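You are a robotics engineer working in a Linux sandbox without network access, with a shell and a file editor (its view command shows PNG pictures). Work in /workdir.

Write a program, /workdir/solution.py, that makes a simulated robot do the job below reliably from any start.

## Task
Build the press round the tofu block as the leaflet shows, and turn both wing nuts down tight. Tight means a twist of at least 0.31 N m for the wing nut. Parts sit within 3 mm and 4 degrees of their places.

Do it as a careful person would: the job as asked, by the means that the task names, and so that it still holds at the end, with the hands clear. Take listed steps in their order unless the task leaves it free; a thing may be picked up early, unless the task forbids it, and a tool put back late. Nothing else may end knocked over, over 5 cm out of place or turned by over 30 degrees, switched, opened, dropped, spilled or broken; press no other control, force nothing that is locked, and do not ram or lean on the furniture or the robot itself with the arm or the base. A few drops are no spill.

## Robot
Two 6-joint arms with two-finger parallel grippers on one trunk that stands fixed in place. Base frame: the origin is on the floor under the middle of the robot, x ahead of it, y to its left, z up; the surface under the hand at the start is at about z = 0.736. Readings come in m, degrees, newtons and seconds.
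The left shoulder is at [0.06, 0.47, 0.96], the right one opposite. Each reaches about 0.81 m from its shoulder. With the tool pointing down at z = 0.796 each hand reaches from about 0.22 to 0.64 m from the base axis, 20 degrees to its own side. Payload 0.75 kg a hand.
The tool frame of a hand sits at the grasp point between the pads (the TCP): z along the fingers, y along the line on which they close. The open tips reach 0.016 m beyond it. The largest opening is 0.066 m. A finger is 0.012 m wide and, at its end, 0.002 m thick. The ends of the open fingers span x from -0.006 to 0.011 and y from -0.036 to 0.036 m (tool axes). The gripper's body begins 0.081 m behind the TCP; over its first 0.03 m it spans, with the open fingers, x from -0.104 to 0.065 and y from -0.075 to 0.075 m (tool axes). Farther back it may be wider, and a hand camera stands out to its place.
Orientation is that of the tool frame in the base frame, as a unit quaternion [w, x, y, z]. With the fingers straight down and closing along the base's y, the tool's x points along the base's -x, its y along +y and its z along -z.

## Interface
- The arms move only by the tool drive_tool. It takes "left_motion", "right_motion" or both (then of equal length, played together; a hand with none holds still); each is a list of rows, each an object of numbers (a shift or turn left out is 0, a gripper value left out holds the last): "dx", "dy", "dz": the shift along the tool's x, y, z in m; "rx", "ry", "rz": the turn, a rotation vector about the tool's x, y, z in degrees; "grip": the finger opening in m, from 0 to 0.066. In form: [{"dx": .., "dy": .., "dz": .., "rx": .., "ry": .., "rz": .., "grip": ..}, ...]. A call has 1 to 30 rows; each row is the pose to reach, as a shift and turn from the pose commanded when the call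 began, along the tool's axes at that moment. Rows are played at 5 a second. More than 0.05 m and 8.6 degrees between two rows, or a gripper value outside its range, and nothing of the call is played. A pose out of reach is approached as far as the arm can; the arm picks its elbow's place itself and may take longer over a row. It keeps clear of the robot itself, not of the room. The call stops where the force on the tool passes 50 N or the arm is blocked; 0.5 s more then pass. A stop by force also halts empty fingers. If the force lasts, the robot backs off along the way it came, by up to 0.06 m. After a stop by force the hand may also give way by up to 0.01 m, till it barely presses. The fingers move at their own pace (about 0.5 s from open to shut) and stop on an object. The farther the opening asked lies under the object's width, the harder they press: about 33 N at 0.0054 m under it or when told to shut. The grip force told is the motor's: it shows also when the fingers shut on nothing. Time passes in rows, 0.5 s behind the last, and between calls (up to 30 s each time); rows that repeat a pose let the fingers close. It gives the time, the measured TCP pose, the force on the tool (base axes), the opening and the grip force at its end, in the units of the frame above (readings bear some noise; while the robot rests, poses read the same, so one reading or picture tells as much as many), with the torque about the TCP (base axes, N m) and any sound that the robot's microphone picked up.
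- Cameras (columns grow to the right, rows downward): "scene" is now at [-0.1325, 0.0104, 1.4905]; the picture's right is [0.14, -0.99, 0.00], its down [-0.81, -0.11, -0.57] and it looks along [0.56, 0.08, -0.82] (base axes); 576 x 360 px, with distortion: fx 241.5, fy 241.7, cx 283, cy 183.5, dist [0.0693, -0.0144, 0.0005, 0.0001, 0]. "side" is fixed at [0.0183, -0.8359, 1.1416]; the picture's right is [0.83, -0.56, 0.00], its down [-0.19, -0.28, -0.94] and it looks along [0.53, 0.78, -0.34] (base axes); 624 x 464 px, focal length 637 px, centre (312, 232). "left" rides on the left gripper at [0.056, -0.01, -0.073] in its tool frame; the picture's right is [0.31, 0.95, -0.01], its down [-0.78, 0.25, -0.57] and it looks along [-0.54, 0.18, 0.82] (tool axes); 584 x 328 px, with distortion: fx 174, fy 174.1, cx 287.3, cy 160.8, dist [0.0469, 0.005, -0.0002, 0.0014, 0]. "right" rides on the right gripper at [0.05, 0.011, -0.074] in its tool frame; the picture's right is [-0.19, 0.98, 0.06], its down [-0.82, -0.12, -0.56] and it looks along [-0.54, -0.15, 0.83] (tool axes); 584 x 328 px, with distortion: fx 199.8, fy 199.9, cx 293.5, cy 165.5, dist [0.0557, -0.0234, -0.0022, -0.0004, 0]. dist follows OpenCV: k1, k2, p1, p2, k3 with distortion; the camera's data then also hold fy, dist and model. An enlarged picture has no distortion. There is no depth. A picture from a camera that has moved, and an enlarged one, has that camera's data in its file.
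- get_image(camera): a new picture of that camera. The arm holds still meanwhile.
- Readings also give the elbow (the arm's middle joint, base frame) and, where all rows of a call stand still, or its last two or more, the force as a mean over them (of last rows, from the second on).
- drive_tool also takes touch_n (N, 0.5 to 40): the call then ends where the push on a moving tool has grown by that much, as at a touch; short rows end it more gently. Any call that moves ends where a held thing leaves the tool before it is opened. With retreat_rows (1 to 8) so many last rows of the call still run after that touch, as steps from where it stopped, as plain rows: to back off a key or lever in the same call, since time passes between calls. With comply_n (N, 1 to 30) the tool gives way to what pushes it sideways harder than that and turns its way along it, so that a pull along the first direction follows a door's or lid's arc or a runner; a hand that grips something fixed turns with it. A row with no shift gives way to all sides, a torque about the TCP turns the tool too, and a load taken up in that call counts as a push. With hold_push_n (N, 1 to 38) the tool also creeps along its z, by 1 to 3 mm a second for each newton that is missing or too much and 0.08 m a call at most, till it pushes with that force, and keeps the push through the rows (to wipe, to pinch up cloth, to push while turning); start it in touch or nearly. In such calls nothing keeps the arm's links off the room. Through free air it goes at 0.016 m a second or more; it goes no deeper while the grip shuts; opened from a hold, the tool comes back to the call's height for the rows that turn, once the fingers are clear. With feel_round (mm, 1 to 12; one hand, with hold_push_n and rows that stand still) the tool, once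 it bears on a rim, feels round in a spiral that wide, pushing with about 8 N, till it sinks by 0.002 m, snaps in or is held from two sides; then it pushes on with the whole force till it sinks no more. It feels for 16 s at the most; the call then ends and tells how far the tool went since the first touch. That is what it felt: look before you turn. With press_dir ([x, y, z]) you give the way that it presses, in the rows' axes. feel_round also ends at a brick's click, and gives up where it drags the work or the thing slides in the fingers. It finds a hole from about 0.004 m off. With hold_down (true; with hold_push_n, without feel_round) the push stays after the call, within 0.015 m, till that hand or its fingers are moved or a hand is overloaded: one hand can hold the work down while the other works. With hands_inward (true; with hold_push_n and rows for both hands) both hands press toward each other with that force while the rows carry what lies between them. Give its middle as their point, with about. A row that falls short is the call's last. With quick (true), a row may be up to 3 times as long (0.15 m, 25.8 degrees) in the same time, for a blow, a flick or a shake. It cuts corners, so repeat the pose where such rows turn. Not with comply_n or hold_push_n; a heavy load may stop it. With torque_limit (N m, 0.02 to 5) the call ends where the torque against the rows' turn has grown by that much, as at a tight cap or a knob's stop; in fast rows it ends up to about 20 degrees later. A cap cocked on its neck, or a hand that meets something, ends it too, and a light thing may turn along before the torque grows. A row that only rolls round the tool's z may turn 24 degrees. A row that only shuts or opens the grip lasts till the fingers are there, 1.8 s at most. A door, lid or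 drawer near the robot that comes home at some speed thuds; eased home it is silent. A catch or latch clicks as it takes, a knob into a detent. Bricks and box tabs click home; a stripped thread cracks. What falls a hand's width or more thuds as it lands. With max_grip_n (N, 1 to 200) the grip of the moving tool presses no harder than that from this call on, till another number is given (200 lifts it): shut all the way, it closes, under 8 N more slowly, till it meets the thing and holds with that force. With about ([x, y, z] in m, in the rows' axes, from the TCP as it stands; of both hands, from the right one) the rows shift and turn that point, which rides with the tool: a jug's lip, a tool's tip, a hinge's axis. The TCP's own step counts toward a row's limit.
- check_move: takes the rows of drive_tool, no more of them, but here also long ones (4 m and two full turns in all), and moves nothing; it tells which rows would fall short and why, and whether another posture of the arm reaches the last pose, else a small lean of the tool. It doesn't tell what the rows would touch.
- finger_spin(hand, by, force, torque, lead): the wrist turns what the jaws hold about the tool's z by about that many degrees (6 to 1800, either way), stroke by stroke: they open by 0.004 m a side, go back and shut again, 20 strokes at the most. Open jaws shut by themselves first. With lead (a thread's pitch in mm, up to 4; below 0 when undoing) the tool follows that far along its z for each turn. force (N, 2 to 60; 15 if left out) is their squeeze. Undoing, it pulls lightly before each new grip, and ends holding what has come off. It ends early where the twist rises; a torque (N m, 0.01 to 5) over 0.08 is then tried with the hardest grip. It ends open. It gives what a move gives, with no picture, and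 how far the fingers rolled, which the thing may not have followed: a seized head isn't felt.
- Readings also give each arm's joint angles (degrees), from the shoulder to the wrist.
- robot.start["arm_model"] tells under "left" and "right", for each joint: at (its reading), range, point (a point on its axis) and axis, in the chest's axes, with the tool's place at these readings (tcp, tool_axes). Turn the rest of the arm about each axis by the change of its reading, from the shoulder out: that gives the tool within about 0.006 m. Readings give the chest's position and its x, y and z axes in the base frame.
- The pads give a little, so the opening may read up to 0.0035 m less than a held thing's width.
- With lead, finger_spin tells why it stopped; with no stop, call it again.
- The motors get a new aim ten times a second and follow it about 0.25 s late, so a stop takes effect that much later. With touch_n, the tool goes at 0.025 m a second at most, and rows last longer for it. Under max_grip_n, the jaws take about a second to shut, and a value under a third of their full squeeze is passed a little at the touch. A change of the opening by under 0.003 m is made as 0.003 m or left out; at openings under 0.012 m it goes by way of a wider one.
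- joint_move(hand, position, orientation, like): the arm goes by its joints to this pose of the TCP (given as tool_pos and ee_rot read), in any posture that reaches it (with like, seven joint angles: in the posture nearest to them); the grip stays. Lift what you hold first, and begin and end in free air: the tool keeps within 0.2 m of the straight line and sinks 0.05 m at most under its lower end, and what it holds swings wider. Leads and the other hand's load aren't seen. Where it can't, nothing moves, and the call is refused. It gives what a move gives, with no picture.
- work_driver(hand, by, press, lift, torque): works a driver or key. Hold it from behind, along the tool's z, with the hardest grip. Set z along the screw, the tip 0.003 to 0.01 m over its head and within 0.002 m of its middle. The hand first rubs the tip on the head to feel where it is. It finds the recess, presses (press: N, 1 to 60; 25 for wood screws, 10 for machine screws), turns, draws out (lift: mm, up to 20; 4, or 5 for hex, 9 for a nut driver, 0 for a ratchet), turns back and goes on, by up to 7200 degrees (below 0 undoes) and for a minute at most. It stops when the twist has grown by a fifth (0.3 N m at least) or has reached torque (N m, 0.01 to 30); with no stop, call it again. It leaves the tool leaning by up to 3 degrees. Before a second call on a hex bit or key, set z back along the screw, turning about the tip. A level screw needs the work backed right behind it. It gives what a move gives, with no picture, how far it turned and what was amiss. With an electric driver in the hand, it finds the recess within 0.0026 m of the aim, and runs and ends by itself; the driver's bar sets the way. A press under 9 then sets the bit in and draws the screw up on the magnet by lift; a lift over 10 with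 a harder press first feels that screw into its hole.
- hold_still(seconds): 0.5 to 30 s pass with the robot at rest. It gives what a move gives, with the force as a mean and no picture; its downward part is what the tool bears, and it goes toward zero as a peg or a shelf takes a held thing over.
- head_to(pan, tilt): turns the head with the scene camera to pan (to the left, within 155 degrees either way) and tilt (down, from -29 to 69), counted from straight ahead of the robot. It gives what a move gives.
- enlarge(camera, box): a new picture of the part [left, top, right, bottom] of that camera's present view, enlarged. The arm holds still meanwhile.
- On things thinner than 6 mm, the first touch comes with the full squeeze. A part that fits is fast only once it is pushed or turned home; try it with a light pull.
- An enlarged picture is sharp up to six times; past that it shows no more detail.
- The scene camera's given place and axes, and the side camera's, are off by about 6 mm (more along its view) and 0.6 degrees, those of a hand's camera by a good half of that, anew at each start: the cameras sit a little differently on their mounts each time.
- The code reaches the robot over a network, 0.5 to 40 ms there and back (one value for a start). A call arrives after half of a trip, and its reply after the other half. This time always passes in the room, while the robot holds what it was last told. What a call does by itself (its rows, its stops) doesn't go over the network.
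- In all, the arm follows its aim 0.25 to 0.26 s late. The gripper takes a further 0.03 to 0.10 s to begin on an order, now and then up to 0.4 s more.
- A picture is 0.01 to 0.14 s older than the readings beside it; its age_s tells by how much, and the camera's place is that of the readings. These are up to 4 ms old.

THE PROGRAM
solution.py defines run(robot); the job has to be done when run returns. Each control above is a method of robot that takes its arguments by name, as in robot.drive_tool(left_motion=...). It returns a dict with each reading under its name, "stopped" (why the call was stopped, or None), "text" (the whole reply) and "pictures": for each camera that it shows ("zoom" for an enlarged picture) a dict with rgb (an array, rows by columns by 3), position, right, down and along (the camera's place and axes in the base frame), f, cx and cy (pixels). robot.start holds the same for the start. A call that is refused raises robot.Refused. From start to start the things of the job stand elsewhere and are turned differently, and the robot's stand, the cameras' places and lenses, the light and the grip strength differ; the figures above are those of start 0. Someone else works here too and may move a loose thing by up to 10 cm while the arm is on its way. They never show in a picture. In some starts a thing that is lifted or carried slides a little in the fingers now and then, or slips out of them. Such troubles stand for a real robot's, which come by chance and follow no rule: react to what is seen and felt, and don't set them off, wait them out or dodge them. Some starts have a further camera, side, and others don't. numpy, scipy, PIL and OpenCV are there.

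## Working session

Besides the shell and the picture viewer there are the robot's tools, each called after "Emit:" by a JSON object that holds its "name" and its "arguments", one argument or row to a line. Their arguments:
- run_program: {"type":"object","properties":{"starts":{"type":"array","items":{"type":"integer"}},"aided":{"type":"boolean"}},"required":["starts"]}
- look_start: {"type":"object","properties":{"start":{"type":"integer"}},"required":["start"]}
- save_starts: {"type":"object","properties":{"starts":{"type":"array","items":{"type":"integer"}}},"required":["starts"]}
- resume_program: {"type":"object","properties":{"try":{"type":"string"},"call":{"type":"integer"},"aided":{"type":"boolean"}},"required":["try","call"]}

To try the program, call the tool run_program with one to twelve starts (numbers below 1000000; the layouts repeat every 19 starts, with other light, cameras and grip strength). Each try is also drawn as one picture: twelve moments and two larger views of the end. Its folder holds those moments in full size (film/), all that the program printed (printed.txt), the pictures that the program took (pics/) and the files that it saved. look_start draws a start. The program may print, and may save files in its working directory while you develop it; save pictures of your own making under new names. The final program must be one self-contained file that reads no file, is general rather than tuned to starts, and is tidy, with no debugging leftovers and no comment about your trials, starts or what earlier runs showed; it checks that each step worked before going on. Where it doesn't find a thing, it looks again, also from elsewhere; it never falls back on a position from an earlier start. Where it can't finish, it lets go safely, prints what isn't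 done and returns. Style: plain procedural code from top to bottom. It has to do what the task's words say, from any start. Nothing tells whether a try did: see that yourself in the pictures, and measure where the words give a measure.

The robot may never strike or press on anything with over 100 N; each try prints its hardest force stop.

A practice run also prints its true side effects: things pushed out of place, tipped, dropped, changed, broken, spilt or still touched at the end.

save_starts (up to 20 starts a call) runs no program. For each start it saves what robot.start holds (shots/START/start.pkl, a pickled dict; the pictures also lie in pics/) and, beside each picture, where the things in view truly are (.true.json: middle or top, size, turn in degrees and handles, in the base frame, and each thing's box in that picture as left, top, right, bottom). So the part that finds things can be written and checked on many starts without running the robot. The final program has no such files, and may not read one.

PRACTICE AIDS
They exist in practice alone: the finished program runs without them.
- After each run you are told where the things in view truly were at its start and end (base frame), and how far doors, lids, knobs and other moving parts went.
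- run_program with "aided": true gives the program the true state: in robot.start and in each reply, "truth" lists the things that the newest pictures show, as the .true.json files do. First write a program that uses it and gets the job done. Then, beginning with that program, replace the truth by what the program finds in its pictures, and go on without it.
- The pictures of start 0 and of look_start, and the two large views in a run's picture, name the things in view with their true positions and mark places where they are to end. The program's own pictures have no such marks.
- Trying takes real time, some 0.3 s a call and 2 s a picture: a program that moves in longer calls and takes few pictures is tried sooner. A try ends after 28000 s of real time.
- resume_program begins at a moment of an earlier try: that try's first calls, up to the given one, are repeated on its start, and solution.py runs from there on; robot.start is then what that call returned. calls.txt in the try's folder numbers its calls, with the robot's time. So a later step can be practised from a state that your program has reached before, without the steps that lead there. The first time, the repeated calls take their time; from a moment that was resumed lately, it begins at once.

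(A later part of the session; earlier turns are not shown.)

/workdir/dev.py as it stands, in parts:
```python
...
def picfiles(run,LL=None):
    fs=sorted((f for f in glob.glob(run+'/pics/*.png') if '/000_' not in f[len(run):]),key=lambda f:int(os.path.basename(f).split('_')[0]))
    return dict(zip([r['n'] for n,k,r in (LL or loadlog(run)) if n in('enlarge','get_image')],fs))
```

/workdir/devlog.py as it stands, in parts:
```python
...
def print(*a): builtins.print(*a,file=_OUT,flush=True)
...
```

```bash
cd /workdir && cat src/g_look.py
```

```text
# ---------------------------------------------------------------- looking

PART_COUNTS = {"tofu": 1, "wide side": 2, "plate": 1, "narrow side": 2, "bar": 1, "wide end": 2, "narrow end": 2,
               "collar": 2, "nut": 2}
REVERSIBLE = ("tofu", "wide side", "wide end", "bar", "collar")
UPPER_ARM_SHAPE, FOREARM_SHAPE = box_shape((-35, -45, 0), (95, 45, 335)), box_shape((-32, -35, -310), (32, 35, 25))


def hand_body(arm, margin=1.5 * MM):
    return dict(shape=gripper_shape(arm["opening"], arm["mount"][:3, 3]), pose=hand_pose(arm), margin=margin)


def finger_body(arm):
    body = hand_body(arm, 0.8 * MM)
    body["shape"]["solids"] = body["shape"]["solids"][:4]
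    return body


def arm_bodies(cell):
    bodies = []
    for arm in cell["arms"]:
        frames = twist(arm["error"][WHOLE], MIDDLE) @ arm_frames(arm, arm["joints"])
        bodies += [hand_body(arm, 3 * MM), dict(shape=UPPER_ARM_SHAPE, pose=frames[1]),
                   dict(shape=FOREARM_SHAPE, pose=frames[3])]
    return bodies


def enlarged(cell, name, pose, points):
    """An enlarged picture in which that camera, at that pose, shows these points."""
    picture = cell["robot"].start["pictures"][name]
    whole = np.array(picture["rgb"].shape[1::-1])
    pixels = project(dict(pose=pose, f=picture["f"], centre=(picture["cx"], picture["cy"])), points)[0]
    size = whole * np.clip((np.ptp(pixels, axis=0) / whole).max(), 1 / 6, 0.98)
    corner = np.clip((pixels.min(0) + pixels.max(0) - size) / 2, 0, whole - size)
    return cell["robot"].enlarge(camera=name, box=np.r_[corner, corner + size].astype(int).tolist())["pictures"]["zoom"]


def scene_view(cell, points):
    pose = cell["scene"]["pose"]
    return make_view(enlarged(cell, "scene", pose, points), cell["scene"]["grey"], pose, arm_bodies(cell), cell["parts"])


def hand_view(cell, arm, points=None):
    side, pose = arm["side"], hand_pose(arm) @ arm["mount"]
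    if points is None:
        picture = cell["robot"].get_image(camera=side)["pictures"][side]
    else:
        picture = enlarged(cell, side, pose, points)
    return dict(make_view(picture, arm["grey"], pose, [finger_body(arm)], cell["parts"]), joints=arm["joints"])


def table_views(cell):
    return [scene_view(cell, box_corners((NEAR, y - 0.3, TABLE), (FAR, y + 0.3, TABLE + 0.03))) for y in (-0.3, 0, 0.3)]


def fit_hand(arm, own_views, other_views, bodies, freedoms, others=()):
    """A fit in which the hand may be elsewhere than thought. Gives the tool's pose and the doubt about it."""
    joints = own_views[0]["joints"]
    tool = dict(pose=true_pose(arm, joints))
    riders = [tool] + [body for body in bodies if body is arm["held"]]
    for view in own_views:
        view["pose"], view["hiding"][0]["pose"] = tool["pose"] @ arm["mount"], tool["pose"]
        riders += [view, view["hiding"][0]]
    effects = error_effects(arm, joints)
    free = freedom(riders, tool["pose"][:3, 3], effects @ arm["doubt"] @ effects.T)
    fit(own_views + other_views, bodies, [free] + freedoms, others)
    return tool["pose"], free["doubt"]


def resize(cell, size):
    cell.update(size=size, shapes=part_shapes(size))
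    for part in cell["parts"]:
        part["shape"] = cell["shapes"][part["kind"]]


def find_base(cell, views):
    """Finds the base; how far off it seems tells the size of all the parts."""
    eye = cell["scene"]["pose"][:3, 3]
    found = []
    for size in np.arange(0.93, 1.14, 0.05) * MM:
        for base in search(views[1:2], part_shapes(size)["base"], 0, [], 1):
            fit(views, [base], [freedom([base], base["pose"][:3, 3], [0.02, 0.01, 0.02, 0, 0, DEG])])
            factor = (eye[2] - TABLE) / (eye[2] - base["pose"][2, 3])
            base["pose"][:3, 3] = eye + (base["pose"][:3, 3] - eye) * factor
            found.append(dict(base, kind="base", size=size * factor))
    cell["base"] = max(found, key=lambda base: base["match"], default=dict(match=0))
    if cell["base"]["match"] < 0.7:
        raise Failed("the base was not found")
    cell["parts"] = [cell["base"]]
    resize(cell, cell["base"]["size"])


def missing_kinds(cell):
    return [kind for kind, count in PART_COUNTS.items() for _ in range(count - len(parts_of(cell, kind)))]


def standing_height(kind):
    return DISH_FLOOR * MM if kind == "tofu" else 0


def find_standing_parts(cell, views):
    for kind in missing_kinds(cell):
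        found = search(views, cell["shapes"][kind], standing_height(kind), cell["parts"], 6)
        if found and found[0]["match"] > 0.86:
            cell["parts"].append(dict(found[0], kind=kind))
        if not found or found[0]["match"] < 0.9: print('  search', kind, [('%.2f' % f['match'], (f['pose'][:3, 3] / MM).round()) for f in found[:2]])  # DEV


def find_dish(cell):
    """Finds the dish under the tofu, and its size, unless it shows better where it was."""
    tofu, known = parts_of(cell, "tofu")[0], parts_of(cell, "dish")
    cell["parts"] = [part for part in cell["parts"] if not among(part, known)]
    view = scene_view(cell, centre_of(tofu) + ring_ways(8) * 0.11)
    pose = level_pose(np.r_[centre_of(tofu)[:2], TABLE], yaw_of(tofu["pose"]))
    dishes = [dict(kind="dish", shape=finished(dish_shape(), size * MM), pose=pose) for size in np.arange(0.93, 1.13, 0.02)]
    for dish in dishes:
        fit([view], [dish], [sliding(dish, 8 * MM, 5 * DEG)], cell["parts"])
    print('  dish', [round(d['match'], 2) for d in known + dishes])
    cell["parts"].append(max(known + dishes, key=lambda dish: dish["match"]))
    cell["parts"][-1].update({"home": dish["home"] for dish in known if "home" in dish})


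def parts_of(cell, kind):
    return [part for part in cell["parts"] if part["kind"] == kind]


def forget_part(cell, part):
    cell["parts"] = [other for other in cell["parts"] if other is not part]


def press_parts(cell):
    return [cell["base"]] + cell["built"]


def frame_parts(cell):
    """The boards and the plate, which can slide on the base together."""
    return cell["built"][1:10]


def loose_parts(cell):
    return [part for part in cell["parts"] if not among(part, press_parts(cell))]


def covered(cell, part):
    """Whether this is the tofu under the plate, of which too little shows to measure it."""
    return part["kind"] == "tofu" and not free_places(cell, "plate")


def lookout_joints(arm):
    """High poses from which a hand's camera sees its side of the table."""
    side = np.sign(arm["shoulder"][1])
    poses = []
    for x, y, tilt, aside, spin in ((0.42, 0.33, 0, 0, -130), (0.58, 0.33, 15, 15, -60), (0.52, 0.18, 20, -20, 0),
                                    (0.42, 0.08, 25, 15, 70), (0.36, 0.17, 0, -10, 140)):
        bearing = np.arctan2(side * y - arm["shoulder"][1], x - arm["shoulder"][0])
        poses.append(level_pose((x, side * y, TABLE + 0.21), bearing) @ turn(np.r_[aside, -tilt, 0] * DEG)
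                     @ turn(Y * np.pi) @ turn(-Z * side * spin * DEG))
    return joints_for(arm, np.array(poses))


def relearn(arm, sightings, stretch):
    forget_error(arm, slice(None))
    forget_error(arm, STRETCH, stretch)
    for view, free in sightings:
        tool = view["pose"] @ inverse(arm["mount"])
        learn_error(arm, view["joints"], tool, free["doubt"])
        forget_error(arm, LOCAL)


def find_mount(arm, views):
    """Finds where the hand's camera truly sits by the outline of the fingers; their dark inner edges are evened out."""
    darkest = np.float32([0.48, -np.inf, -np.inf])
    on_tool = [dict(view, pose=arm["mount"], hiding=[], tones=np.maximum(view["tones"], darkest)) for view in views]
    fingers = dict(finger_body(arm), pose=np.eye(4), margin=0)
    fit(on_tool, [fingers], [freedom(on_tool, arm["mount"][:3, 3], [3.5 * MM] * 3 + [0.25 * DEG] * 3)])
    if fingers["match"] < 0.35:
        raise Failed(f"the {arm['side']} hand's camera does not show its fingers")
    arm["mount"] = on_tool[0]["pose"]


def calibrate(cell, scene_views):
    """Finds where the cameras truly sit, how the arms err, and how large the parts truly are."""
    parts, sightings = cell["parts"], []
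    for arm in cell["arms"]:
        views = []
        for joints in lookout_joints(arm):
            follow(cell, [(arm, [joints])], 0.045)
            views.append(hand_view(cell, arm))
        park(cell)
        find_mount(arm, views)
        good = []
        for least, view in itertools.product((0.7, 0.55, 0.45), views):
            if not among(view, good):
                tool, doubt = fit_hand(arm, [view], [], parts, [])
                if view["match"] > least:
                    learn_error(arm, view["joints"], tool, doubt)
                    forget_error(arm, LOCAL, 4)
                    good.append(view)
        if len(good) < 3:
            raise Failed(f"the {arm['side']} hand's camera did not find the parts")
        sightings.append([(view, freedom([view] + view["hiding"], view["hiding"][0]["pose"][:3, 3],
                                         [2 * MM] * 3 + [0.5 * DEG] * 3)) for view in good])
    head = freedom(scene_views + [cell["scene"]], cell["base"]["pose"][:3, 3], [2 * MM] * 3 + [0.6 * DEG] * 3)
    fit(scene_views + [view for own in sightings for view, _ in own], parts,
        [head] + [free for own in sightings for _, free in own] + [sliding(part, 2 * MM, 2 * DEG) for part in parts[1:]],
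        rounds=4, guess=False)
    for arm, own in zip(cell["arms"], sightings):
        relearn(arm, own, 1)
    factor = 1 / (1 + np.mean([arm["error"][STRETCH] for arm in cell["arms"]]))
    for thing in parts + scene_views + [cell["scene"]] + [view for own in sightings for view, _ in own]:
        thing["pose"] = stretched(thing["pose"], factor)
    resize(cell, cell["size"] * factor)
    for arm, own in zip(cell["arms"], sightings):
        relearn(arm, own, 0.2)


def survey(cell, pan):
    """Finds the parts and gets to know the robot's errors, with the head turned so many degrees to the left."""
    robot = cell["robot"]
    for arm in cell["arms"]:
        forget_error(arm, slice(None))
        take_command(cell, arm)
    follow(cell, [(arm, [parked_joints(arm)]) for arm in cell["arms"]], 0.045)
    robot.head_to(pan=pan, tilt=50)
    picture = robot.get_image(camera="scene")["pictures"]["scene"]
    cell.update(parts=[], scene=dict(pose=camera_pose(picture), grey=table_grey(picture)))
    views = table_views(cell)
    find_base(cell, views)
    find_standing_parts(cell, views)
    calibrate(cell, views)
    robot_frame = twist(np.mean([arm["error"][WHOLE] for arm in cell["arms"]], 0), MIDDLE)
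    cell["front"] = carry_points(robot_frame, (0.225, 0, TABLE)) * [1, 1, 0] + Z * TABLE
    cell["fixtures"] = [dict(shape=box_shape((-400, -700, 0), corner), pose=shift(cell["front"]))
                        for corner in ((5, 700, 15), (-44, 700, 140))]
    review(cell)


def set_poses(bodies, poses):
    for body, pose in zip(bodies, poses):
        body["pose"] = pose


def wider_and_wider(members):
    """Yields how widely to search. A long part is also tried farther along, since its long edges suit anywhere."""
    yield from (1, 4)
    for slide in (-0.035, 0.035) * int(members[0]["shape"]["span"] > 0.04):
        motion = shift(slide * members[0]["pose"][:3, 0])
        set_poses(members, [motion @ member["pose"] for member in members])
        yield 4


def look(cell, arm, target, spread, axes=np.eye(3), about=None):
    """Fits the hand, the target and the parts round it to new pictures. Tells whether the target was there.

    spread is how far the target is likely to have shifted and turned, along these axes and about that point.
    """
    middle, base = centre_of(target), cell["base"]
    radius = max(target["shape"]["span"] + 0.03, 0.06)
    frame = middle + ring_ways(8) * radius
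    own = [hand_view(cell, arm)] + ([hand_view(cell, arm, middle + ring_ways(8) * 0.045)] if radius < 0.07 else [])
    scene = scene_view(cell, np.r_[frame + Z * 0.02, frame - Z * 0.06])
    near = [part for part in cell["parts"] if length(centre_of(part) - middle) < 0.15 + part["shape"]["span"]]
    press, before = press_parts(cell), [part["pose"] for part in cell["parts"]]
    best, members = dict(match=0.62, poses=before), press if target is base else [target]
    for factor in wider_and_wider(members):
        freedoms = [sliding(part, 0.5 * MM, 0.4 * DEG) for part in near
                    if not (among(part, [target, base]) or covered(cell, part))]
        if target is not base:
            freedoms += [freedom(group, base["pose"][:3, 3], share * np.r_[1.5 * MM, 1.5 * MM, 0, 0, 0, 0.6 * DEG])
                         for group, share in ((press, factor), (frame_parts(cell), 0.5)) if group]
        freedoms.append(freedom(members, middle if about is None else about, factor * np.array(spread), axes))
        hand = fit_hand(arm, own, [scene], near, freedoms, [part for part in cell["parts"] if not among(part, near)])
        if target["seen"] > 12 and target["match"] > best["match"] + (0.05 if factor == 1 else 0.03 + 5 / target["seen"]):
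            best = dict(match=target["match"], hand=hand, poses=[
                part["pose"] if part["match"] > 0.6 or among(part, press) else pose
                for part, pose in zip(cell["parts"], before)])
        set_poses(cell["parts"], before)
        if best["match"] > 0.88:
            break
    set_poses(cell["parts"], best["poses"])
    target["match"] = best["match"]
    if "hand" in best:
        learn_error(arm, arm["joints"], *best["hand"])
    return "hand" in best


def refit(cell, views, members, far, angle):
    """Fits parts that slide together, widening the search where needed. Tells whether the first of them was there."""
    lead, before = members[0], [part["pose"] for part in members]
    best = dict(match=0.7, poses=before)
    for factor in wider_and_wider(members):
        fit(views, members, [freedom(members, lead["pose"][:3, 3], factor * np.r_[far, far, 0, 0, 0, angle])],
            [part for part in cell["parts"] if not among(part, members)])
        if lead["match"] > best["match"] + 0.05 or lead["seen"] < 8:
            best = dict(match=lead["match"], poses=[part["pose"] for part in members])
        set_poses(members, before)
        if best["match"] > 0.9:
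            break
    set_poses(members, best["poses"])
    lead["match"] = best["match"]
    return best["poses"] is not before


def refit_press(cell, views):
    """Fits the press as a whole and, if that suits it badly, base and frame apart. Tells whether it was there."""
    if refit(cell, views, press_parts(cell), 2 * MM, 1.5 * DEG) and cell["base"]["match"] > 0.85:
        return True
    print('  BASE APART', cell["base"]["match"])
    if frame_parts(cell):
        refit(cell, views, frame_parts(cell)[::-1], 2 * MM, 1.5 * DEG)
    return refit(cell, views, [cell["base"]], 2 * MM, 1.5 * DEG)


def find_press_again(cell, views):
    base, press = cell["base"], press_parts(cell)
    for found in search(views, base["shape"], 0, loose_parts(cell), 4):
        motion = turned_like(found["pose"], base["pose"]) @ inverse(base["pose"])
        set_poses(press, [motion @ part["pose"] for part in press])
        if refit_press(cell, views):
            return
    raise Failed("the base was not found")


def viewpoints(cell, arm, spot, count):
    """Joints for poses, well apart, in which the hand points at the spot from some way off and has a free view."""
    poses = pinch_poses(spot, *combinations(range(0, 360, 30), (20, 38, 55), [0], (0, 90, 180, 270))) @ shift(-Z * 0.2)
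    hidden = first_hits(spot, (poses @ arm["mount"])[:, :3, 3], cell["parts"])[0] < 1
    costs = hand_costs(arm, poses, OPEN, obstacles(cell), 0.03) + 2 * poses[:, 2, 2] + 5 * hidden
    costs[poses[:, 0, 3] - HAND * poses[:, 0, 2] < 0.2] = np.inf
    chosen = []
    while len(chosen) < count and np.isfinite(costs.min()):
        chosen.append(poses[costs.argmin()])
        costs += 6 * ramp(np.linalg.norm((poses - chosen[-1])[:, :3, 3], axis=1), 0.2, 0)
    return [joints_for(arm, pose) for pose in chosen]


def views_round(cell, arm, spot, radius, count):
    """Views of all within the radius of that spot, by the hand's camera from so many sides."""
    park(cell, arm)
    arm["grip"], views = OPEN, []
    for joints in viewpoints(cell, arm, spot, count):
        travel(cell, arm, joints)
        view = hand_view(cell, arm)
        tool, doubt = fit_hand(arm, [view], [], cell["parts"], [])
        if view["match"] > 0.7:
            learn_error(arm, arm["joints"], tool, doubt)
        views.append(hand_view(cell, arm, spot + ring_ways(8) * radius))
    return views


def sweep_views(cell, arm):
    """Views by the hand's camera that cover its side of the table."""
    side = np.sign(arm["shoulder"][1])
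    return [view for x, y in ((0.52, 0.06), (0.62, 0.35), (0.38, 0.48), (0.34, 0.2))
            for view in views_round(cell, arm, np.r_[x, side * y, TABLE + 0.01], 0.25, 1)]


def with_changes(cell, view):
    return dict(view, changed=changed_pixels(view, cell["press view"])) if "press view" in cell else view


def likely_spots(cell, shape, views, checked):
    """Up to three new points on the table where the views seem to show this shape, standing or lying.

    Far ones count less, since the leaflet there has pictures of the parts.
    """
    guesses = [guess for view in views for roll in (0, 90 * DEG)
               for guess in level_guesses(view, shape, 0, roll, cell["parts"])]
    spots = []
    for _, pose in sorted(guesses, key=lambda guess: 0.4 * ramp(guess[1][0, 3], 0.74, 0.79) - guess[0]):
        spot = centre_of(dict(shape=shape, pose=pose))
        if all(length(spot - other) > 0.7 * shape["span"] + 0.015 for other in spots + checked):
            spots.append(spot)
    return spots[:3]


def plainest_pose(kind, shape, pose):
    """Of the poses that look alike, the most upright one; a collar's x is level."""
    if kind in REVERSIBLE and pose[2, 2] < 0:
        pose = pose @ turn(X * np.pi, Z * shape["top"] / 2)
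    if kind == "collar":
        pose = pose @ turn(Z * np.arctan2(-pose[2, 0], pose[2, 1]))
    standing = level_pose(np.r_[centre_of(dict(shape=shape, pose=pose))[:2], TABLE], yaw_of(pose))
    return standing if abs(carry_points(standing - pose, shape["corners"])).max() < 2 * MM else pose


def find_near(cell, kind, spot):
    """Looks at that spot from several sides for a part that may lie anyhow. Tells whether it was there."""
    shape, known = cell["shapes"][kind], cell["parts"]
    radius = shape["span"] + 0.05
    park(cell)
    views = [with_changes(cell, scene_view(cell, spot + ring_ways(8) * radius))]
    views += views_round(cell, cell["arms"][int(spot[1] < 0)], spot, radius, 3)
    found = tumbled_search(views, shape, spot, known) + search(views, shape, standing_height(kind), known, 3)
    for part in sorted(found, key=lambda part: -part["merit"]):
        print('  near', kind, '%.2f/%d' % (part["match"], part["seen"]), (centre_of(part) - Z * TABLE) / MM, Rotation.from_matrix(part["pose"][:3, :3]).as_euler('ZYX') / DEG) if part["merit"] == max(p["merit"] for p in found) else None
        if part["match"] > 0.75 and part["seen"] > 30 and gaps(shape, [part["pose"]], known)[0] > -4 * MM:
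            cell["parts"].append(dict(part, kind=kind, pose=plainest_pose(kind, shape, part["pose"])))
            return True
    return False


def find_lost(cell, kind):
    """Looks for a part with the head's camera, and then with each hand's."""
    checked = []
    for arm in [None] + cell["arms"]:
        park(cell)
        views = sweep_views(cell, arm) if arm else [with_changes(cell, view) for view in table_views(cell)]
        spots = likely_spots(cell, cell["shapes"][kind], views, checked)
        if any(find_near(cell, kind, spot) for spot in spots):
            break
        checked += spots
    park(cell)


def review(cell):
    """Looks over the table with the arms away, and finds again whatever is not where it was thought to be."""
    park(cell)
    views, press = table_views(cell), press_parts(cell)
    if not refit_press(cell, views):
        find_press_again(cell, views)
    loose = loose_parts(cell)  # DEV
    before = [part["pose"] for part in loose]  # DEV
    cell["parts"] = press + [part for part in loose_parts(cell)
                             if refit(cell, views, [part], 3 * MM, 3 * DEG) or part["kind"] == "dish"]
    print('  review', *['%s %.2f %s%s' % (p['kind'], p['match'], (difference(b, p['pose']) / U6)[[0, 1, 5]], '' if among(p, cell['parts']) else ' LOST') for p, b in zip(loose, before) if p['match'] < .88 or length(difference(b, p['pose'])[:3]) > 1.5 * MM])
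    dish_known = parts_of(cell, "tofu") and parts_of(cell, "dish")
    for kind in missing_kinds(cell):
        find_lost(cell, kind)
    if parts_of(cell, "tofu") and not dish_known:
        find_dish(cell)
```

```bash
cd /workdir && grep -n "" runs/039_start176/out.txt | grep -n -i -B22 -A10 "does not sit" | cut -c1-170 | head -70; cat o.sh
```

```text
236-236:      centre [ 0.1  1.9  1.9  0.4 -0.   0.1] 2.3
237-237:      centre [-0.5  0.6  1.1  0.1  0.1  0.1] 1.0
238-238:      centre [-0.4 -0.2  1.1 -0.1  0.1  0.1] 0.6
239-239:      sink 22.1 [-0.4 -0.4 19.  -0.3  0.2  0.1]
240-240:      sink 17.8 [-0.5 -0.4 14.4 -0.4  0.3  0.1]
241-241:      sink 13.2 [-0.3  0.2 12.7 -0.3  0.2  0.1]
242-242:      sink 11.0 [-0.2  0.7 10.3 -0.1  0.1  0.1]
243-243:      sink 8.8 [-0.4 -0.5  7.  -0.7  0.4  0.1]
244-244:      sink 5.7 [-0.2  0.6  5.4 -0.4  0.2  0.1]
245-245:      centre [-0.5  2.   5.4 -0.4  0.2 -1.1] 1.8
246-246:      centre [-0.   0.2  4.  -0.8  0.1 -0.1] 0.5
247-247:      sink 1.7 [ 0.2  0.   0.2 -0.9  0.1 -0.1]
248-248:  [355] look wide end m 0.91/52 views 0.96 0.96 hand [-0.  -0.1 -0.   0.  -0.   0. ] moved [-0.1  0.1 -0.3  0.5  0.1  0.1]
249-249:      centre [-0.1  0.1 -0.1 -0.4  0.2  0.1] 0.2
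250-250:      opened 36.7
251-251:  [360] look wide end m 0.21/55 views 0.62 0.70 hand [ 0.3 -2.6  1.2 -0.4 -0.3  0.1] moved [ 0.1  1.6  0.6 -0.4 -0.2  1.1]
252-252:  [360] look wide end m 0.43/78 views 0.69 0.90 hand [-0.1 -0.1 -0.4  0.1 -0.3 -0.1] moved [-14.7  12.4   1.9  15.9  -5.1   4.8]
253-253:  [360] look wide end m 0.72/14 views 0.74 0.91 hand [-0.2 -1.6 -1.9  0.2 -0.1 -0.1] moved [-9.3 -0.2  2.  10.6 -1.1 -0.4]
254-254:  [360] look wide end m 0.37/103 views 0.72 0.86 hand [-0.2 -1.6 -1.9  0.2 -0.1 -0.1] moved [ 2.7 13.2  1.6  2.9 -7.2 -7.6]
255-255:   PLACED wide end [-0.2 -0.1 -0.3 -0.4  0.2  0.1]
256-256:  [361] ['heard: thud']
257-257:  [362] ['heard: thud']
258:258:Trouble: the wide end does not sit down in its place.
259-259:  review
260-260:  near wide end 0.93/164 [321.8  -2.3  22.1] [ -91.6   -0.3 -172.6]
261-261:  [379] NEAR wide end [292.   36.  756.2] False
262-262:  near wide end 0.68/65 [325.   -1.8  20.2] [95.8  0.   0. ]
263-263:  [390] NEAR wide end [412.   20.  742.1] False
264-264:  near wide end 0.75/24 [ 354.9 -110.4   13.3] [ -6.9   2.3 -41.9]
265-265:  [402] NEAR wide end [ 352.  -152.   756.2] False
266-266:  near wide end 0.61/30 [ 773.9 -148.2   20.2] [-179.9    0.     0. ]
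267-267:  [427] NEAR wide end [724.  104.  756.2] False
268-268:  near wide end 0.93/8 [ 810.1 -159.3   20.2] [138.1   0.    0. ]
--
430-430:  near wide end 0.70/68 [329.3 -58.4  24.4] [ 83.4   8.8 -65.8]
431-431:  [1062] NEAR wide end [356.  -84.  742.1] False
432-432:  near wide end 0.88/172 [618.4 254.5  18.2] [-96.2   0.2   3.2]
433-433:  [1075] NEAR wide end [616.  204.  742.1] False
434-434:  near wide end 0.66/32 [ 351.7 -100.7   20.2] [170.2   0.    0. ]
435-435:  [1087] NEAR wide end [356.   28.  756.2] False
436-436:  near wide end 0.77/11 [ 770.2 -135.3   20.2] [169.   0.   0.]
437-437:  [1113] NEAR wide end [728.  120.  756.2] False
438-438:  near wide end 0.51/25 [ 775.  -144.8   20.2] [178.2   0.    0. ]
439-439:  [1126] NEAR wide end [744.   60.  742.1] False
440-440:  near wide end 0.75/341 [617.9 260.7  20.3] [ 83.8  -0.  179.9]
441-441:  [1137] NEAR wide end [620.  296.  742.1] False
442-442:  near wide end 0.28/262 [ 793.2 -162.7   20.2] [97.5  0.   0. ]
443-443:  [1163] NEAR wide end [ 732.  -208.   756.2] False
444-444:  near wide end 0.37/332 [ 791.3 -175.1   44.1] [-83.   -0.3 132.3]
445-445:  [1176] NEAR wide end [ 760.  -152.   756.2] False
446-446:  near wide end 0.39/380 [781.6 -78.4  44. ] [ 87.7 -15.3  18.5]
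447-447:  [1188] NEAR wide end [768.  -48.  756.2] False
448-448:  INSPECT t 0.91 [-0.8 -1.  -0.1] ns 0.99 [-0.3  0.4 -0. ] ns 0.98 [-0.1  0.4 -0.1] wd 0.93 [-0.3  0.4  0.1]
449-449:Trouble: no wide end is found where a hand can take it.
450-450:Not done: wide end, wide side, narrow end, plate, bar, collar, nut, dish, tightening, the dish is not back in its place.
451-451:   TRUE yaw -91.0 t 1.2 ns 0.9 ns 1.0 we 0.9
452:452:built 4 real 2452 Trouble: the wide end does not sit down in its place. Trouble: no wide end is found where a hand can take it. Trouble: no wide end is found wher
# o.sh run_start [from-pattern-call] : condensed out.txt
sed -e 's/views [0-9. ]*hand \[[^]]*\]//' -e 's/  */ /g' -e 's/\[ /[/g' -e 's/\. / /g' -e 's/np.True_/slide/;s/np.False_/carry/;s/array//' runs/$1/out.txt | cut -c1-${W:-170}
```

```bash
cd /workdir && export PYTHONPATH=$PYTHONPATH:/workdir && python - <<'E'
import dev
p=dev.picfiles('runs/039_start176')
for k in sorted(p):
    if 350<=k<=366: print(k,p[k])
E
sed -n 205,235p runs/039_start176/out.txt | cut -c1-170; sed -n 352,364p runs/039_start176/calls.txt | cut -c1-200; cat m.py; cat src/b_shapes.py | sed -n 95,238p
```

```text
354 runs/039_start176/pics/393_right.png
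355 runs/039_start176/pics/394_zoom.png
359 runs/039_start176/pics/398_right.png
360 runs/039_start176/pics/399_zoom.png
363 runs/039_start176/pics/402_zoom.png
364 runs/039_start176/pics/403_zoom.png
365 runs/039_start176/pics/404_zoom.png
366 runs/039_start176/pics/405_zoom.png
  [301] look narrow side m 0.96/113 views 0.96 0.97 hand [-0.2 -0.3 -0.2 -0.1 -0.1 -0. ] moved [-0.2  0.5 -1.2  0.6 -2.3  0.2]
   PLACED narrow side [ 0.8  1.5 -0.5  0.2 -1.3  0.6]
  INSPECT t 0.92 [-0.2  1.  -0.4] ns 1.00 [0.1 1.5 0.5] ns 0.99 [ 0.1 -0.8 -0.1] wd 0.92 [0.1 0.4 1.1]
ADJUST narrow side 0.9 left at [80. -0. 13.] tilt 0 lean 12 w11 o19
  [306] look narrow side m 0.97/117 views 0.97 0.97 hand [-0.2 -0.3  0.1 -0.1 -0.   0. ] moved [ 0.1  0.1  0.   0.   0.  -0.1]
      centre [ 2.6 -2.   1.2 -0.4 -0.5  0.1] 3.5
      centre [ 1.  -0.9  1.5 -0.1 -0.   0.1] 1.4
      sink 4.9 [-1.7  1.7  2.8  0.8  0.8  0.2]
      sink 1.9 [-1.6  2.1  0.3  0.7  0.6  0.1]
      centre [-1.6  2.1  0.3  0.7  0.6  0.1] 2.9
      centre [-0.   0.3 -1.3  0.1  0.1  0.4] 0.3
   pick miss [ 0.  -0.3  1.3 -0.1 -0.1 -0.4] opening 10.5 of 11.36240046404171
  [315] look narrow side m 0.92/70 views 0.94 0.92 hand [-0.2  0.1 -0.  -0.1 -0.1  0. ] moved [-0.  -0.1 -0.4 -0.4 -0.7  0. ]
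      centre [-0.4  2.7 -0.4 -0.4 -0.8  0.3] 2.6
      centre [-0.3  0.5 -0.4 -1.1 -1.  -0. ] 0.2
      opened 19.5
  [321] look narrow side m 0.99/102 views 0.97 0.97 hand [-0.  -0.5  0.1  0.  -0.1 -0. ] moved [ 0.5  0.3 -1.5  0.6 -0.6  0.5]
   PLACED narrow side [ 0.5 -0.1 -0.5 -0.5 -1.5 -0. ]
  INSPECT t 0.92 [-0.1  0.8 -0.3] ns 0.93 [-0.2 -0.2  0.2] ns 0.98 [-0.4  1.2 -0.1] wd 0.90 [-0.5  0.6 -0.8]
PLAN wide end 1.1 right at [47.  0. 26.] tilt 0 lean 0 w12 o38 
  [327] look wide end m 0.98/176 views 0.98 0.95 hand [-0.1 -0.  -0.  -0.  -0.   0. ] moved [ 0.2 -0.1  0.   0.   0.   0. ]
      centre [ 0.6 -0.1  1.4  0.   0.3 -0.2] 0.6
      sink 3.1 [-3.4 -2.   0.6 -0.1  1.2  0. ]
      centre [-3.4 -2.   0.6 -0.1  1.2  0. ] 4.3
      centre [-0.2 -0.5  0.7  0.4  0.3  0. ] 0.5
   pick miss [ 0.2  0.5 -0.7 -0.4 -0.3 -0. ] opening 11.0 of 12.119893828311156
  [335] look wide end m 0.98/167 views 0.98 0.95 hand [ 0.2  0.3 -0.3 -0.1  0.3 -0. ] moved [-1.2 -0.5  1.5  0.5 -0.9  0. ]
   aim (67, 0, 22, 90) 0.000328056268645858
  [339] look wide end m 0.94/67 views 0.91 0.94 hand [ 0.  -0.1 -0.2 -0.  -0.1 -0. ] moved [-0.9  0.1 -0.8 -0.4  0.5  0. ]
      centre [0.5 0.7 1.8 0.5 0.  0.1] 1.3
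  [342] look wide end m 0.92/68 views 0.88 0.95 hand [-0.1  0.1  0.  -0.  -0.   0. ] moved [-0.2  0.1 -0.5 -0.1 -0.4  0.2]
352 591.9 s drive_tool
353 593.4 s drive_tool
354 593.4 s get_image
355 593.4 s enlarge
356 594.3 s drive_tool
357 595.9 s drive_tool
358 599.4 s drive_tool
359 599.4 s get_image
360 599.4 s enlarge
361 606.8 s drive_tool
362 607.7 s drive_tool
363 607.8 s enlarge
364 607.9 s enlarge
# m.py run cols scale names...
import sys,glob,cv2,numpy as np
run=glob.glob('/workdir/runs/%03d_*'%int(sys.argv[1]) if sys.argv[1].isdigit() else '/workdir/runs/'+sys.argv[1])[0]; cols=int(sys.argv[2]); W=int(sys.argv[3])
fs=[f for n in sys.argv[4:] for f in sorted(glob.glob(run+'/'+n))]; ims=[cv2.imread(f) for f in fs]
ims=[cv2.resize(i,(W,W*i.shape[0]//i.shape[1]),interpolation=cv2.INTER_AREA if i.shape[1]>W else cv2.INTER_CUBIC) for i in ims]; h=max(i.shape[0] for i in ims)
M=np.zeros((h*((len(ims)+cols-1)//cols),W*cols,3),np.uint8)
for k,i in enumerate(ims):
    cv2.putText(i,fs[k].split('/')[-1][:-4],(3,12),0,.4,(0,255,255)); M[(k//cols)*h:(k//cols)*h+i.shape[0],(k%cols)*W:(k%cols+1)*W]=i
cv2.imwrite('/tmp/m.png',M)
    result["span"] = np.linalg.norm(result["corners"], axis=1).max()
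    result["top"] = result["corners"][:, 2].max()
    if lines:
        for column, name in enumerate(("core", "along", "face1", "face2")):
            result[name] = np.concatenate([np.broadcast_to(line[column], line[0].shape) for line in lines])
        for column, name in enumerate(("radius", "paint", "trust"), 4):
            result[name] = np.concatenate([np.full(len(line[0]), line[column]) for line in lines])
        result["line"] = np.concatenate([np.full(len(line[0]), i) for i, line in enumerate(lines)])
        result["step"] = np.concatenate([np.arange(len(line[0])) - len(line[0]) // 2 for line in lines])
        result["core"] = result["core"] * size
        result["radius"] = result["radius"] * size
    return result


def box_shape(low, high):
    shape = new_shape()
    add_solid(shape, box_corners(low, high), ANY)
    return finished(shape, MM)


def board_shape(notch_at, high, below, above):
    shape = new_shape()
    half, t = notch_at + 1.5 * BOARD, BOARD / 2
    inner, outer = notch_at - NOTCH_WIDTH / 2, notch_at + NOTCH_WIDTH / 2
    rims = []
    for notched in (below, above):
        notch = [(-outer, 0), (-outer, NOTCH_DEPTH), (-inner, NOTCH_DEPTH), (-inner, 0)] if notched else []
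        rims.append([(-half, 0)] + notch + [(-x, z) for x, z in notch[::-1]] + [(half, 0)])
    add_outline(shape, rims[0] + [(-x, high - z) for x, z in rims[1]], BOARD, 0.7, WOOD)
    add_solid(shape, box_corners((-half, -t, NOTCH_DEPTH * below), (half, t, high - NOTCH_DEPTH * above)), WOOD)
    for low, top in ((-half, -outer), (-inner, inner), (outer, half)):
        add_solid(shape, box_corners((low, -t, 0), (top, t, high)), WOOD, 0.7)
    return shape


def dish_shape():
    shape = new_shape()
    add_solid(shape, box_corners((-69, -37, 0), (69, 37, DISH_FLOOR)), BLUE)
    for out, along, far, half in ((X, Y, 72.5, 31), (-X, Y, 72.5, 31), (Y, X, 40.5, 63), (-Y, X, 40.5, 63)):
        a, b = out * far + along * half, out * far - along * half
        add_line(shape, a + 8 * Z, b + 8 * Z, out, Z, 1.0, BLUE)
        add_line(shape, a - 2 * out, b - 2 * out, out, -Z, 1.0, BLUE, 0.5)
        add_line(shape, a + 8 * Z - 3 * out, b + 8 * Z - 3 * out, -out, Z, 0.5, BLUE, 0.5)
        add_solid(shape, box_corners(b - 3 * out - 5 * along, a + 5 * along + 8 * Z), BLUE)
    return shape


def tofu_shape(wide):
    shape = new_shape()
    add_block(shape, 114, wide, 0, TOFU, 2.5, WHITE)
    return shape


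def part_shapes(size):
    shapes = {kind: new_shape() for kind in ("base", "plate", "bar", "collar", "nut", "tofu guard", "bar guard")}
    shapes["tofu"] = tofu_shape(50)
    shapes["narrow side"] = board_shape(END_X, 20, False, True)
    shapes["wide end"] = board_shape(SIDE_Y, 40, True, True)
    shapes["wide side"] = board_shape(END_X, 40, True, True)
    shapes["narrow end"] = board_shape(SIDE_Y, 20, True, False)
    add_block(shapes["base"], 244, 136, 4, DECK, 2.0, WOOD)
    add_block(shapes["base"], 120, 57, DECK, BED, 0.3, WOOD, 0.5)
    add_block(shapes["plate"], 119, 55, 0, 12, 1.5, WOOD)
    add_block(shapes["plate"], 72, 24, 12, PLATE, 1.5, WOOD)
    add_block(shapes["bar"], 244, 28, 0, BAR, 0.8, WOOD)
    add_solid(shapes["tofu guard"], box_corners((-57, -26, TOFU - 8), (57, 26, TOFU + 1.5)), ANY)
    add_solid(shapes["bar guard"], box_corners((-122, -14, -BED - TOFU - PLATE), (122, 14, 0)), ANY)
    for side in (-1, 1):
        x = side * ROD_X
        add_round(shapes["base"], x, 3.8, DECK + 6, ROD_TOP, ANY)
        add_circle(shapes["base"], (x, 0, ROD_TOP), 3.8, Z, 1, 1.0, ANY, 0.5)
        add_solid(shapes["base"], [X * x + way * 7.5 + Z * z for way in ring_ways(6) for z in (DECK, DECK + 6)], ANY)
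        add_circle(shapes["bar"], (x, 0, BAR), 4.8, Z, -1, 0.0, WOOD, 0.5)
        wing = [(7.6, 1.4), (11.5, 1.4), (20.9, 10.6), (20.9, 19.6), (13, 19.8), (7.6, 11)]
        wing = [(side * along, z) for along, z in wing][::side]
        add_outline(shapes["nut"], wing, WING, 0.3, WOOD)
        add_solid(shapes["nut"], [(along, y, z) for along, z in wing for y in (-WING / 2, WING / 2)], WOOD)
    for kind, paint, radius, hole, high in (("collar", GREEN, 10.8, 4.7, COLLAR), ("nut", WOOD, 8.25, 4.2, HUB)):
        add_round(shapes[kind], 0, radius, 0, high, paint)
        add_circle(shapes[kind], Z * high, radius, Z, 1, 0.7, paint)
        add_circle(shapes[kind], Z * 0, radius, -Z, 1, 0.7, paint)
        add_circle(shapes[kind], Z * high, hole, Z, -1, 0.0, paint, 0.4)
    return {kind: dict(finished(shape, size), pale=kind in PALE) for kind, shape in shapes.items()}


def gripper_shape(opening, lens):
    """The gripper in its tool frame; lens is the place of its camera. Only the fingers' ends have lines."""
    shape = new_shape()
    sections = ((-2.3, 7.7, 0, 1.6, TIP), (-14.4, 14.2, 3.4, 16.6, -17), (-28, 28, 5, 27, -40), (-27, 27, 6, 27, -50),
                (-20, 20, 6, 27, -72))
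    for side in (-1, 1):
        levels = np.array([[(x, side * (opening / MM / 2 + y), z) for x, y in ((x0, y0), (x1, y0), (x1, y1), (x0, y1))]
                           for x0, x1, y0, y1, z in sections])
        tip, upper = levels[:2]
        faces = unit(np.cross(np.roll(tip, -1, 0) - tip, upper - tip))
        faces *= np.sign(((tip - levels[:2].mean((0, 1))) * faces).sum(1))[:, None]
        for i in range(4):
            add_line(shape, tip[i], upper[i], faces[i - 1], faces[i], 0.1, BLACK)
            add_line(shape, tip[i - 1], tip[i], faces[i - 1], Z, 0.1, BLACK)
        add_solid(shape, np.concatenate(levels[:2]), BLACK)
        add_solid(shape, np.concatenate(levels[1:]), BLACK)
    rail = box_corners((-20, -75, -101), (20, 75, -74))
    flange = box_corners((-21, -75, -101), (21, 75, -96)) + box_corners((-37, -20, -101), (37, 20, -96))
    motor = box_corners((-42, -16, -190), (20, 16, -101))
    bracket = [(x, y, z) for y in (-22, 22)
               for x, z in ((-42, -135), (-42, -116), (-104, -92), (-118, -116), (-76, -140))]
    camera = box_corners(lens / MM - (10, 15, 24), lens / MM + (20, 15, 6))
    for corners in (rail, flange, motor, bracket, camera):
        add_solid(shape, corners, BLACK)
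    shape = finished(shape, MM)
    shape["edges"] = distinct_ways(np.r_[shape["along"], [Z]])
    return shape


def gaps(shape, poses, bodies, far=0.03):
    """For each pose of the shape, how far it is at least from the nearest of the bodies (far at the most)."""
    result = np.full(len(poses), far)
    for body in bodies:
        other = body["shape"]
        local = inverse(body["pose"]) @ np.asarray(poses)
        axes = local[:, :3, :3].swapaxes(1, 2)
        corners = shape["corners"] @ axes + local[:, None, :3, 3]
        apart = np.maximum(corners.min(1) - other["corners"].max(0), other["corners"].min(0) - corners.max(1))
        near = np.flatnonzero(apart.max(1) < far)
        if len(near):
            crossed = np.cross((shape["edges"] @ axes[near])[:, :, None], other["edges"]).reshape(len(near), -1, 3)
            ways = np.concatenate([unit(crossed + 1e-6), shape["faces"] @ axes[near],
                                   np.tile(other["faces"], (len(near), 1, 1))], 1).swapaxes(1, 2)
            own, theirs = (np.float32(points @ ways) for points in (corners[near], other["corners"]))
            low, high = (end.reduceat(own, shape["firsts"], 1)[:, :, None] for end in (np.minimum, np.maximum))
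            under, over = (end.reduceat(theirs, other["firsts"], 1)[:, None] for end in (np.minimum, np.maximum))
            result[near] = np.minimum(result[near], np.maximum(low - over, under - high).max(3).min((1, 2)))
    return result


def centre_of(body):
    return carry_points(body["pose"], Z * body["shape"]["top"] / 2)


def lowest(shape, poses):
    poses = np.asarray(poses)
    return (poses[..., 2, :3] @ shape["corners"].T).min(-1) + poses[..., 2, 3]
```

```bash
cd /workdir && python m.py 039_start176 2 860 pics/393_right.png pics/394_zoom.png pics/398_right.png pics/399_zoom.png
```

```text
(no output)
```

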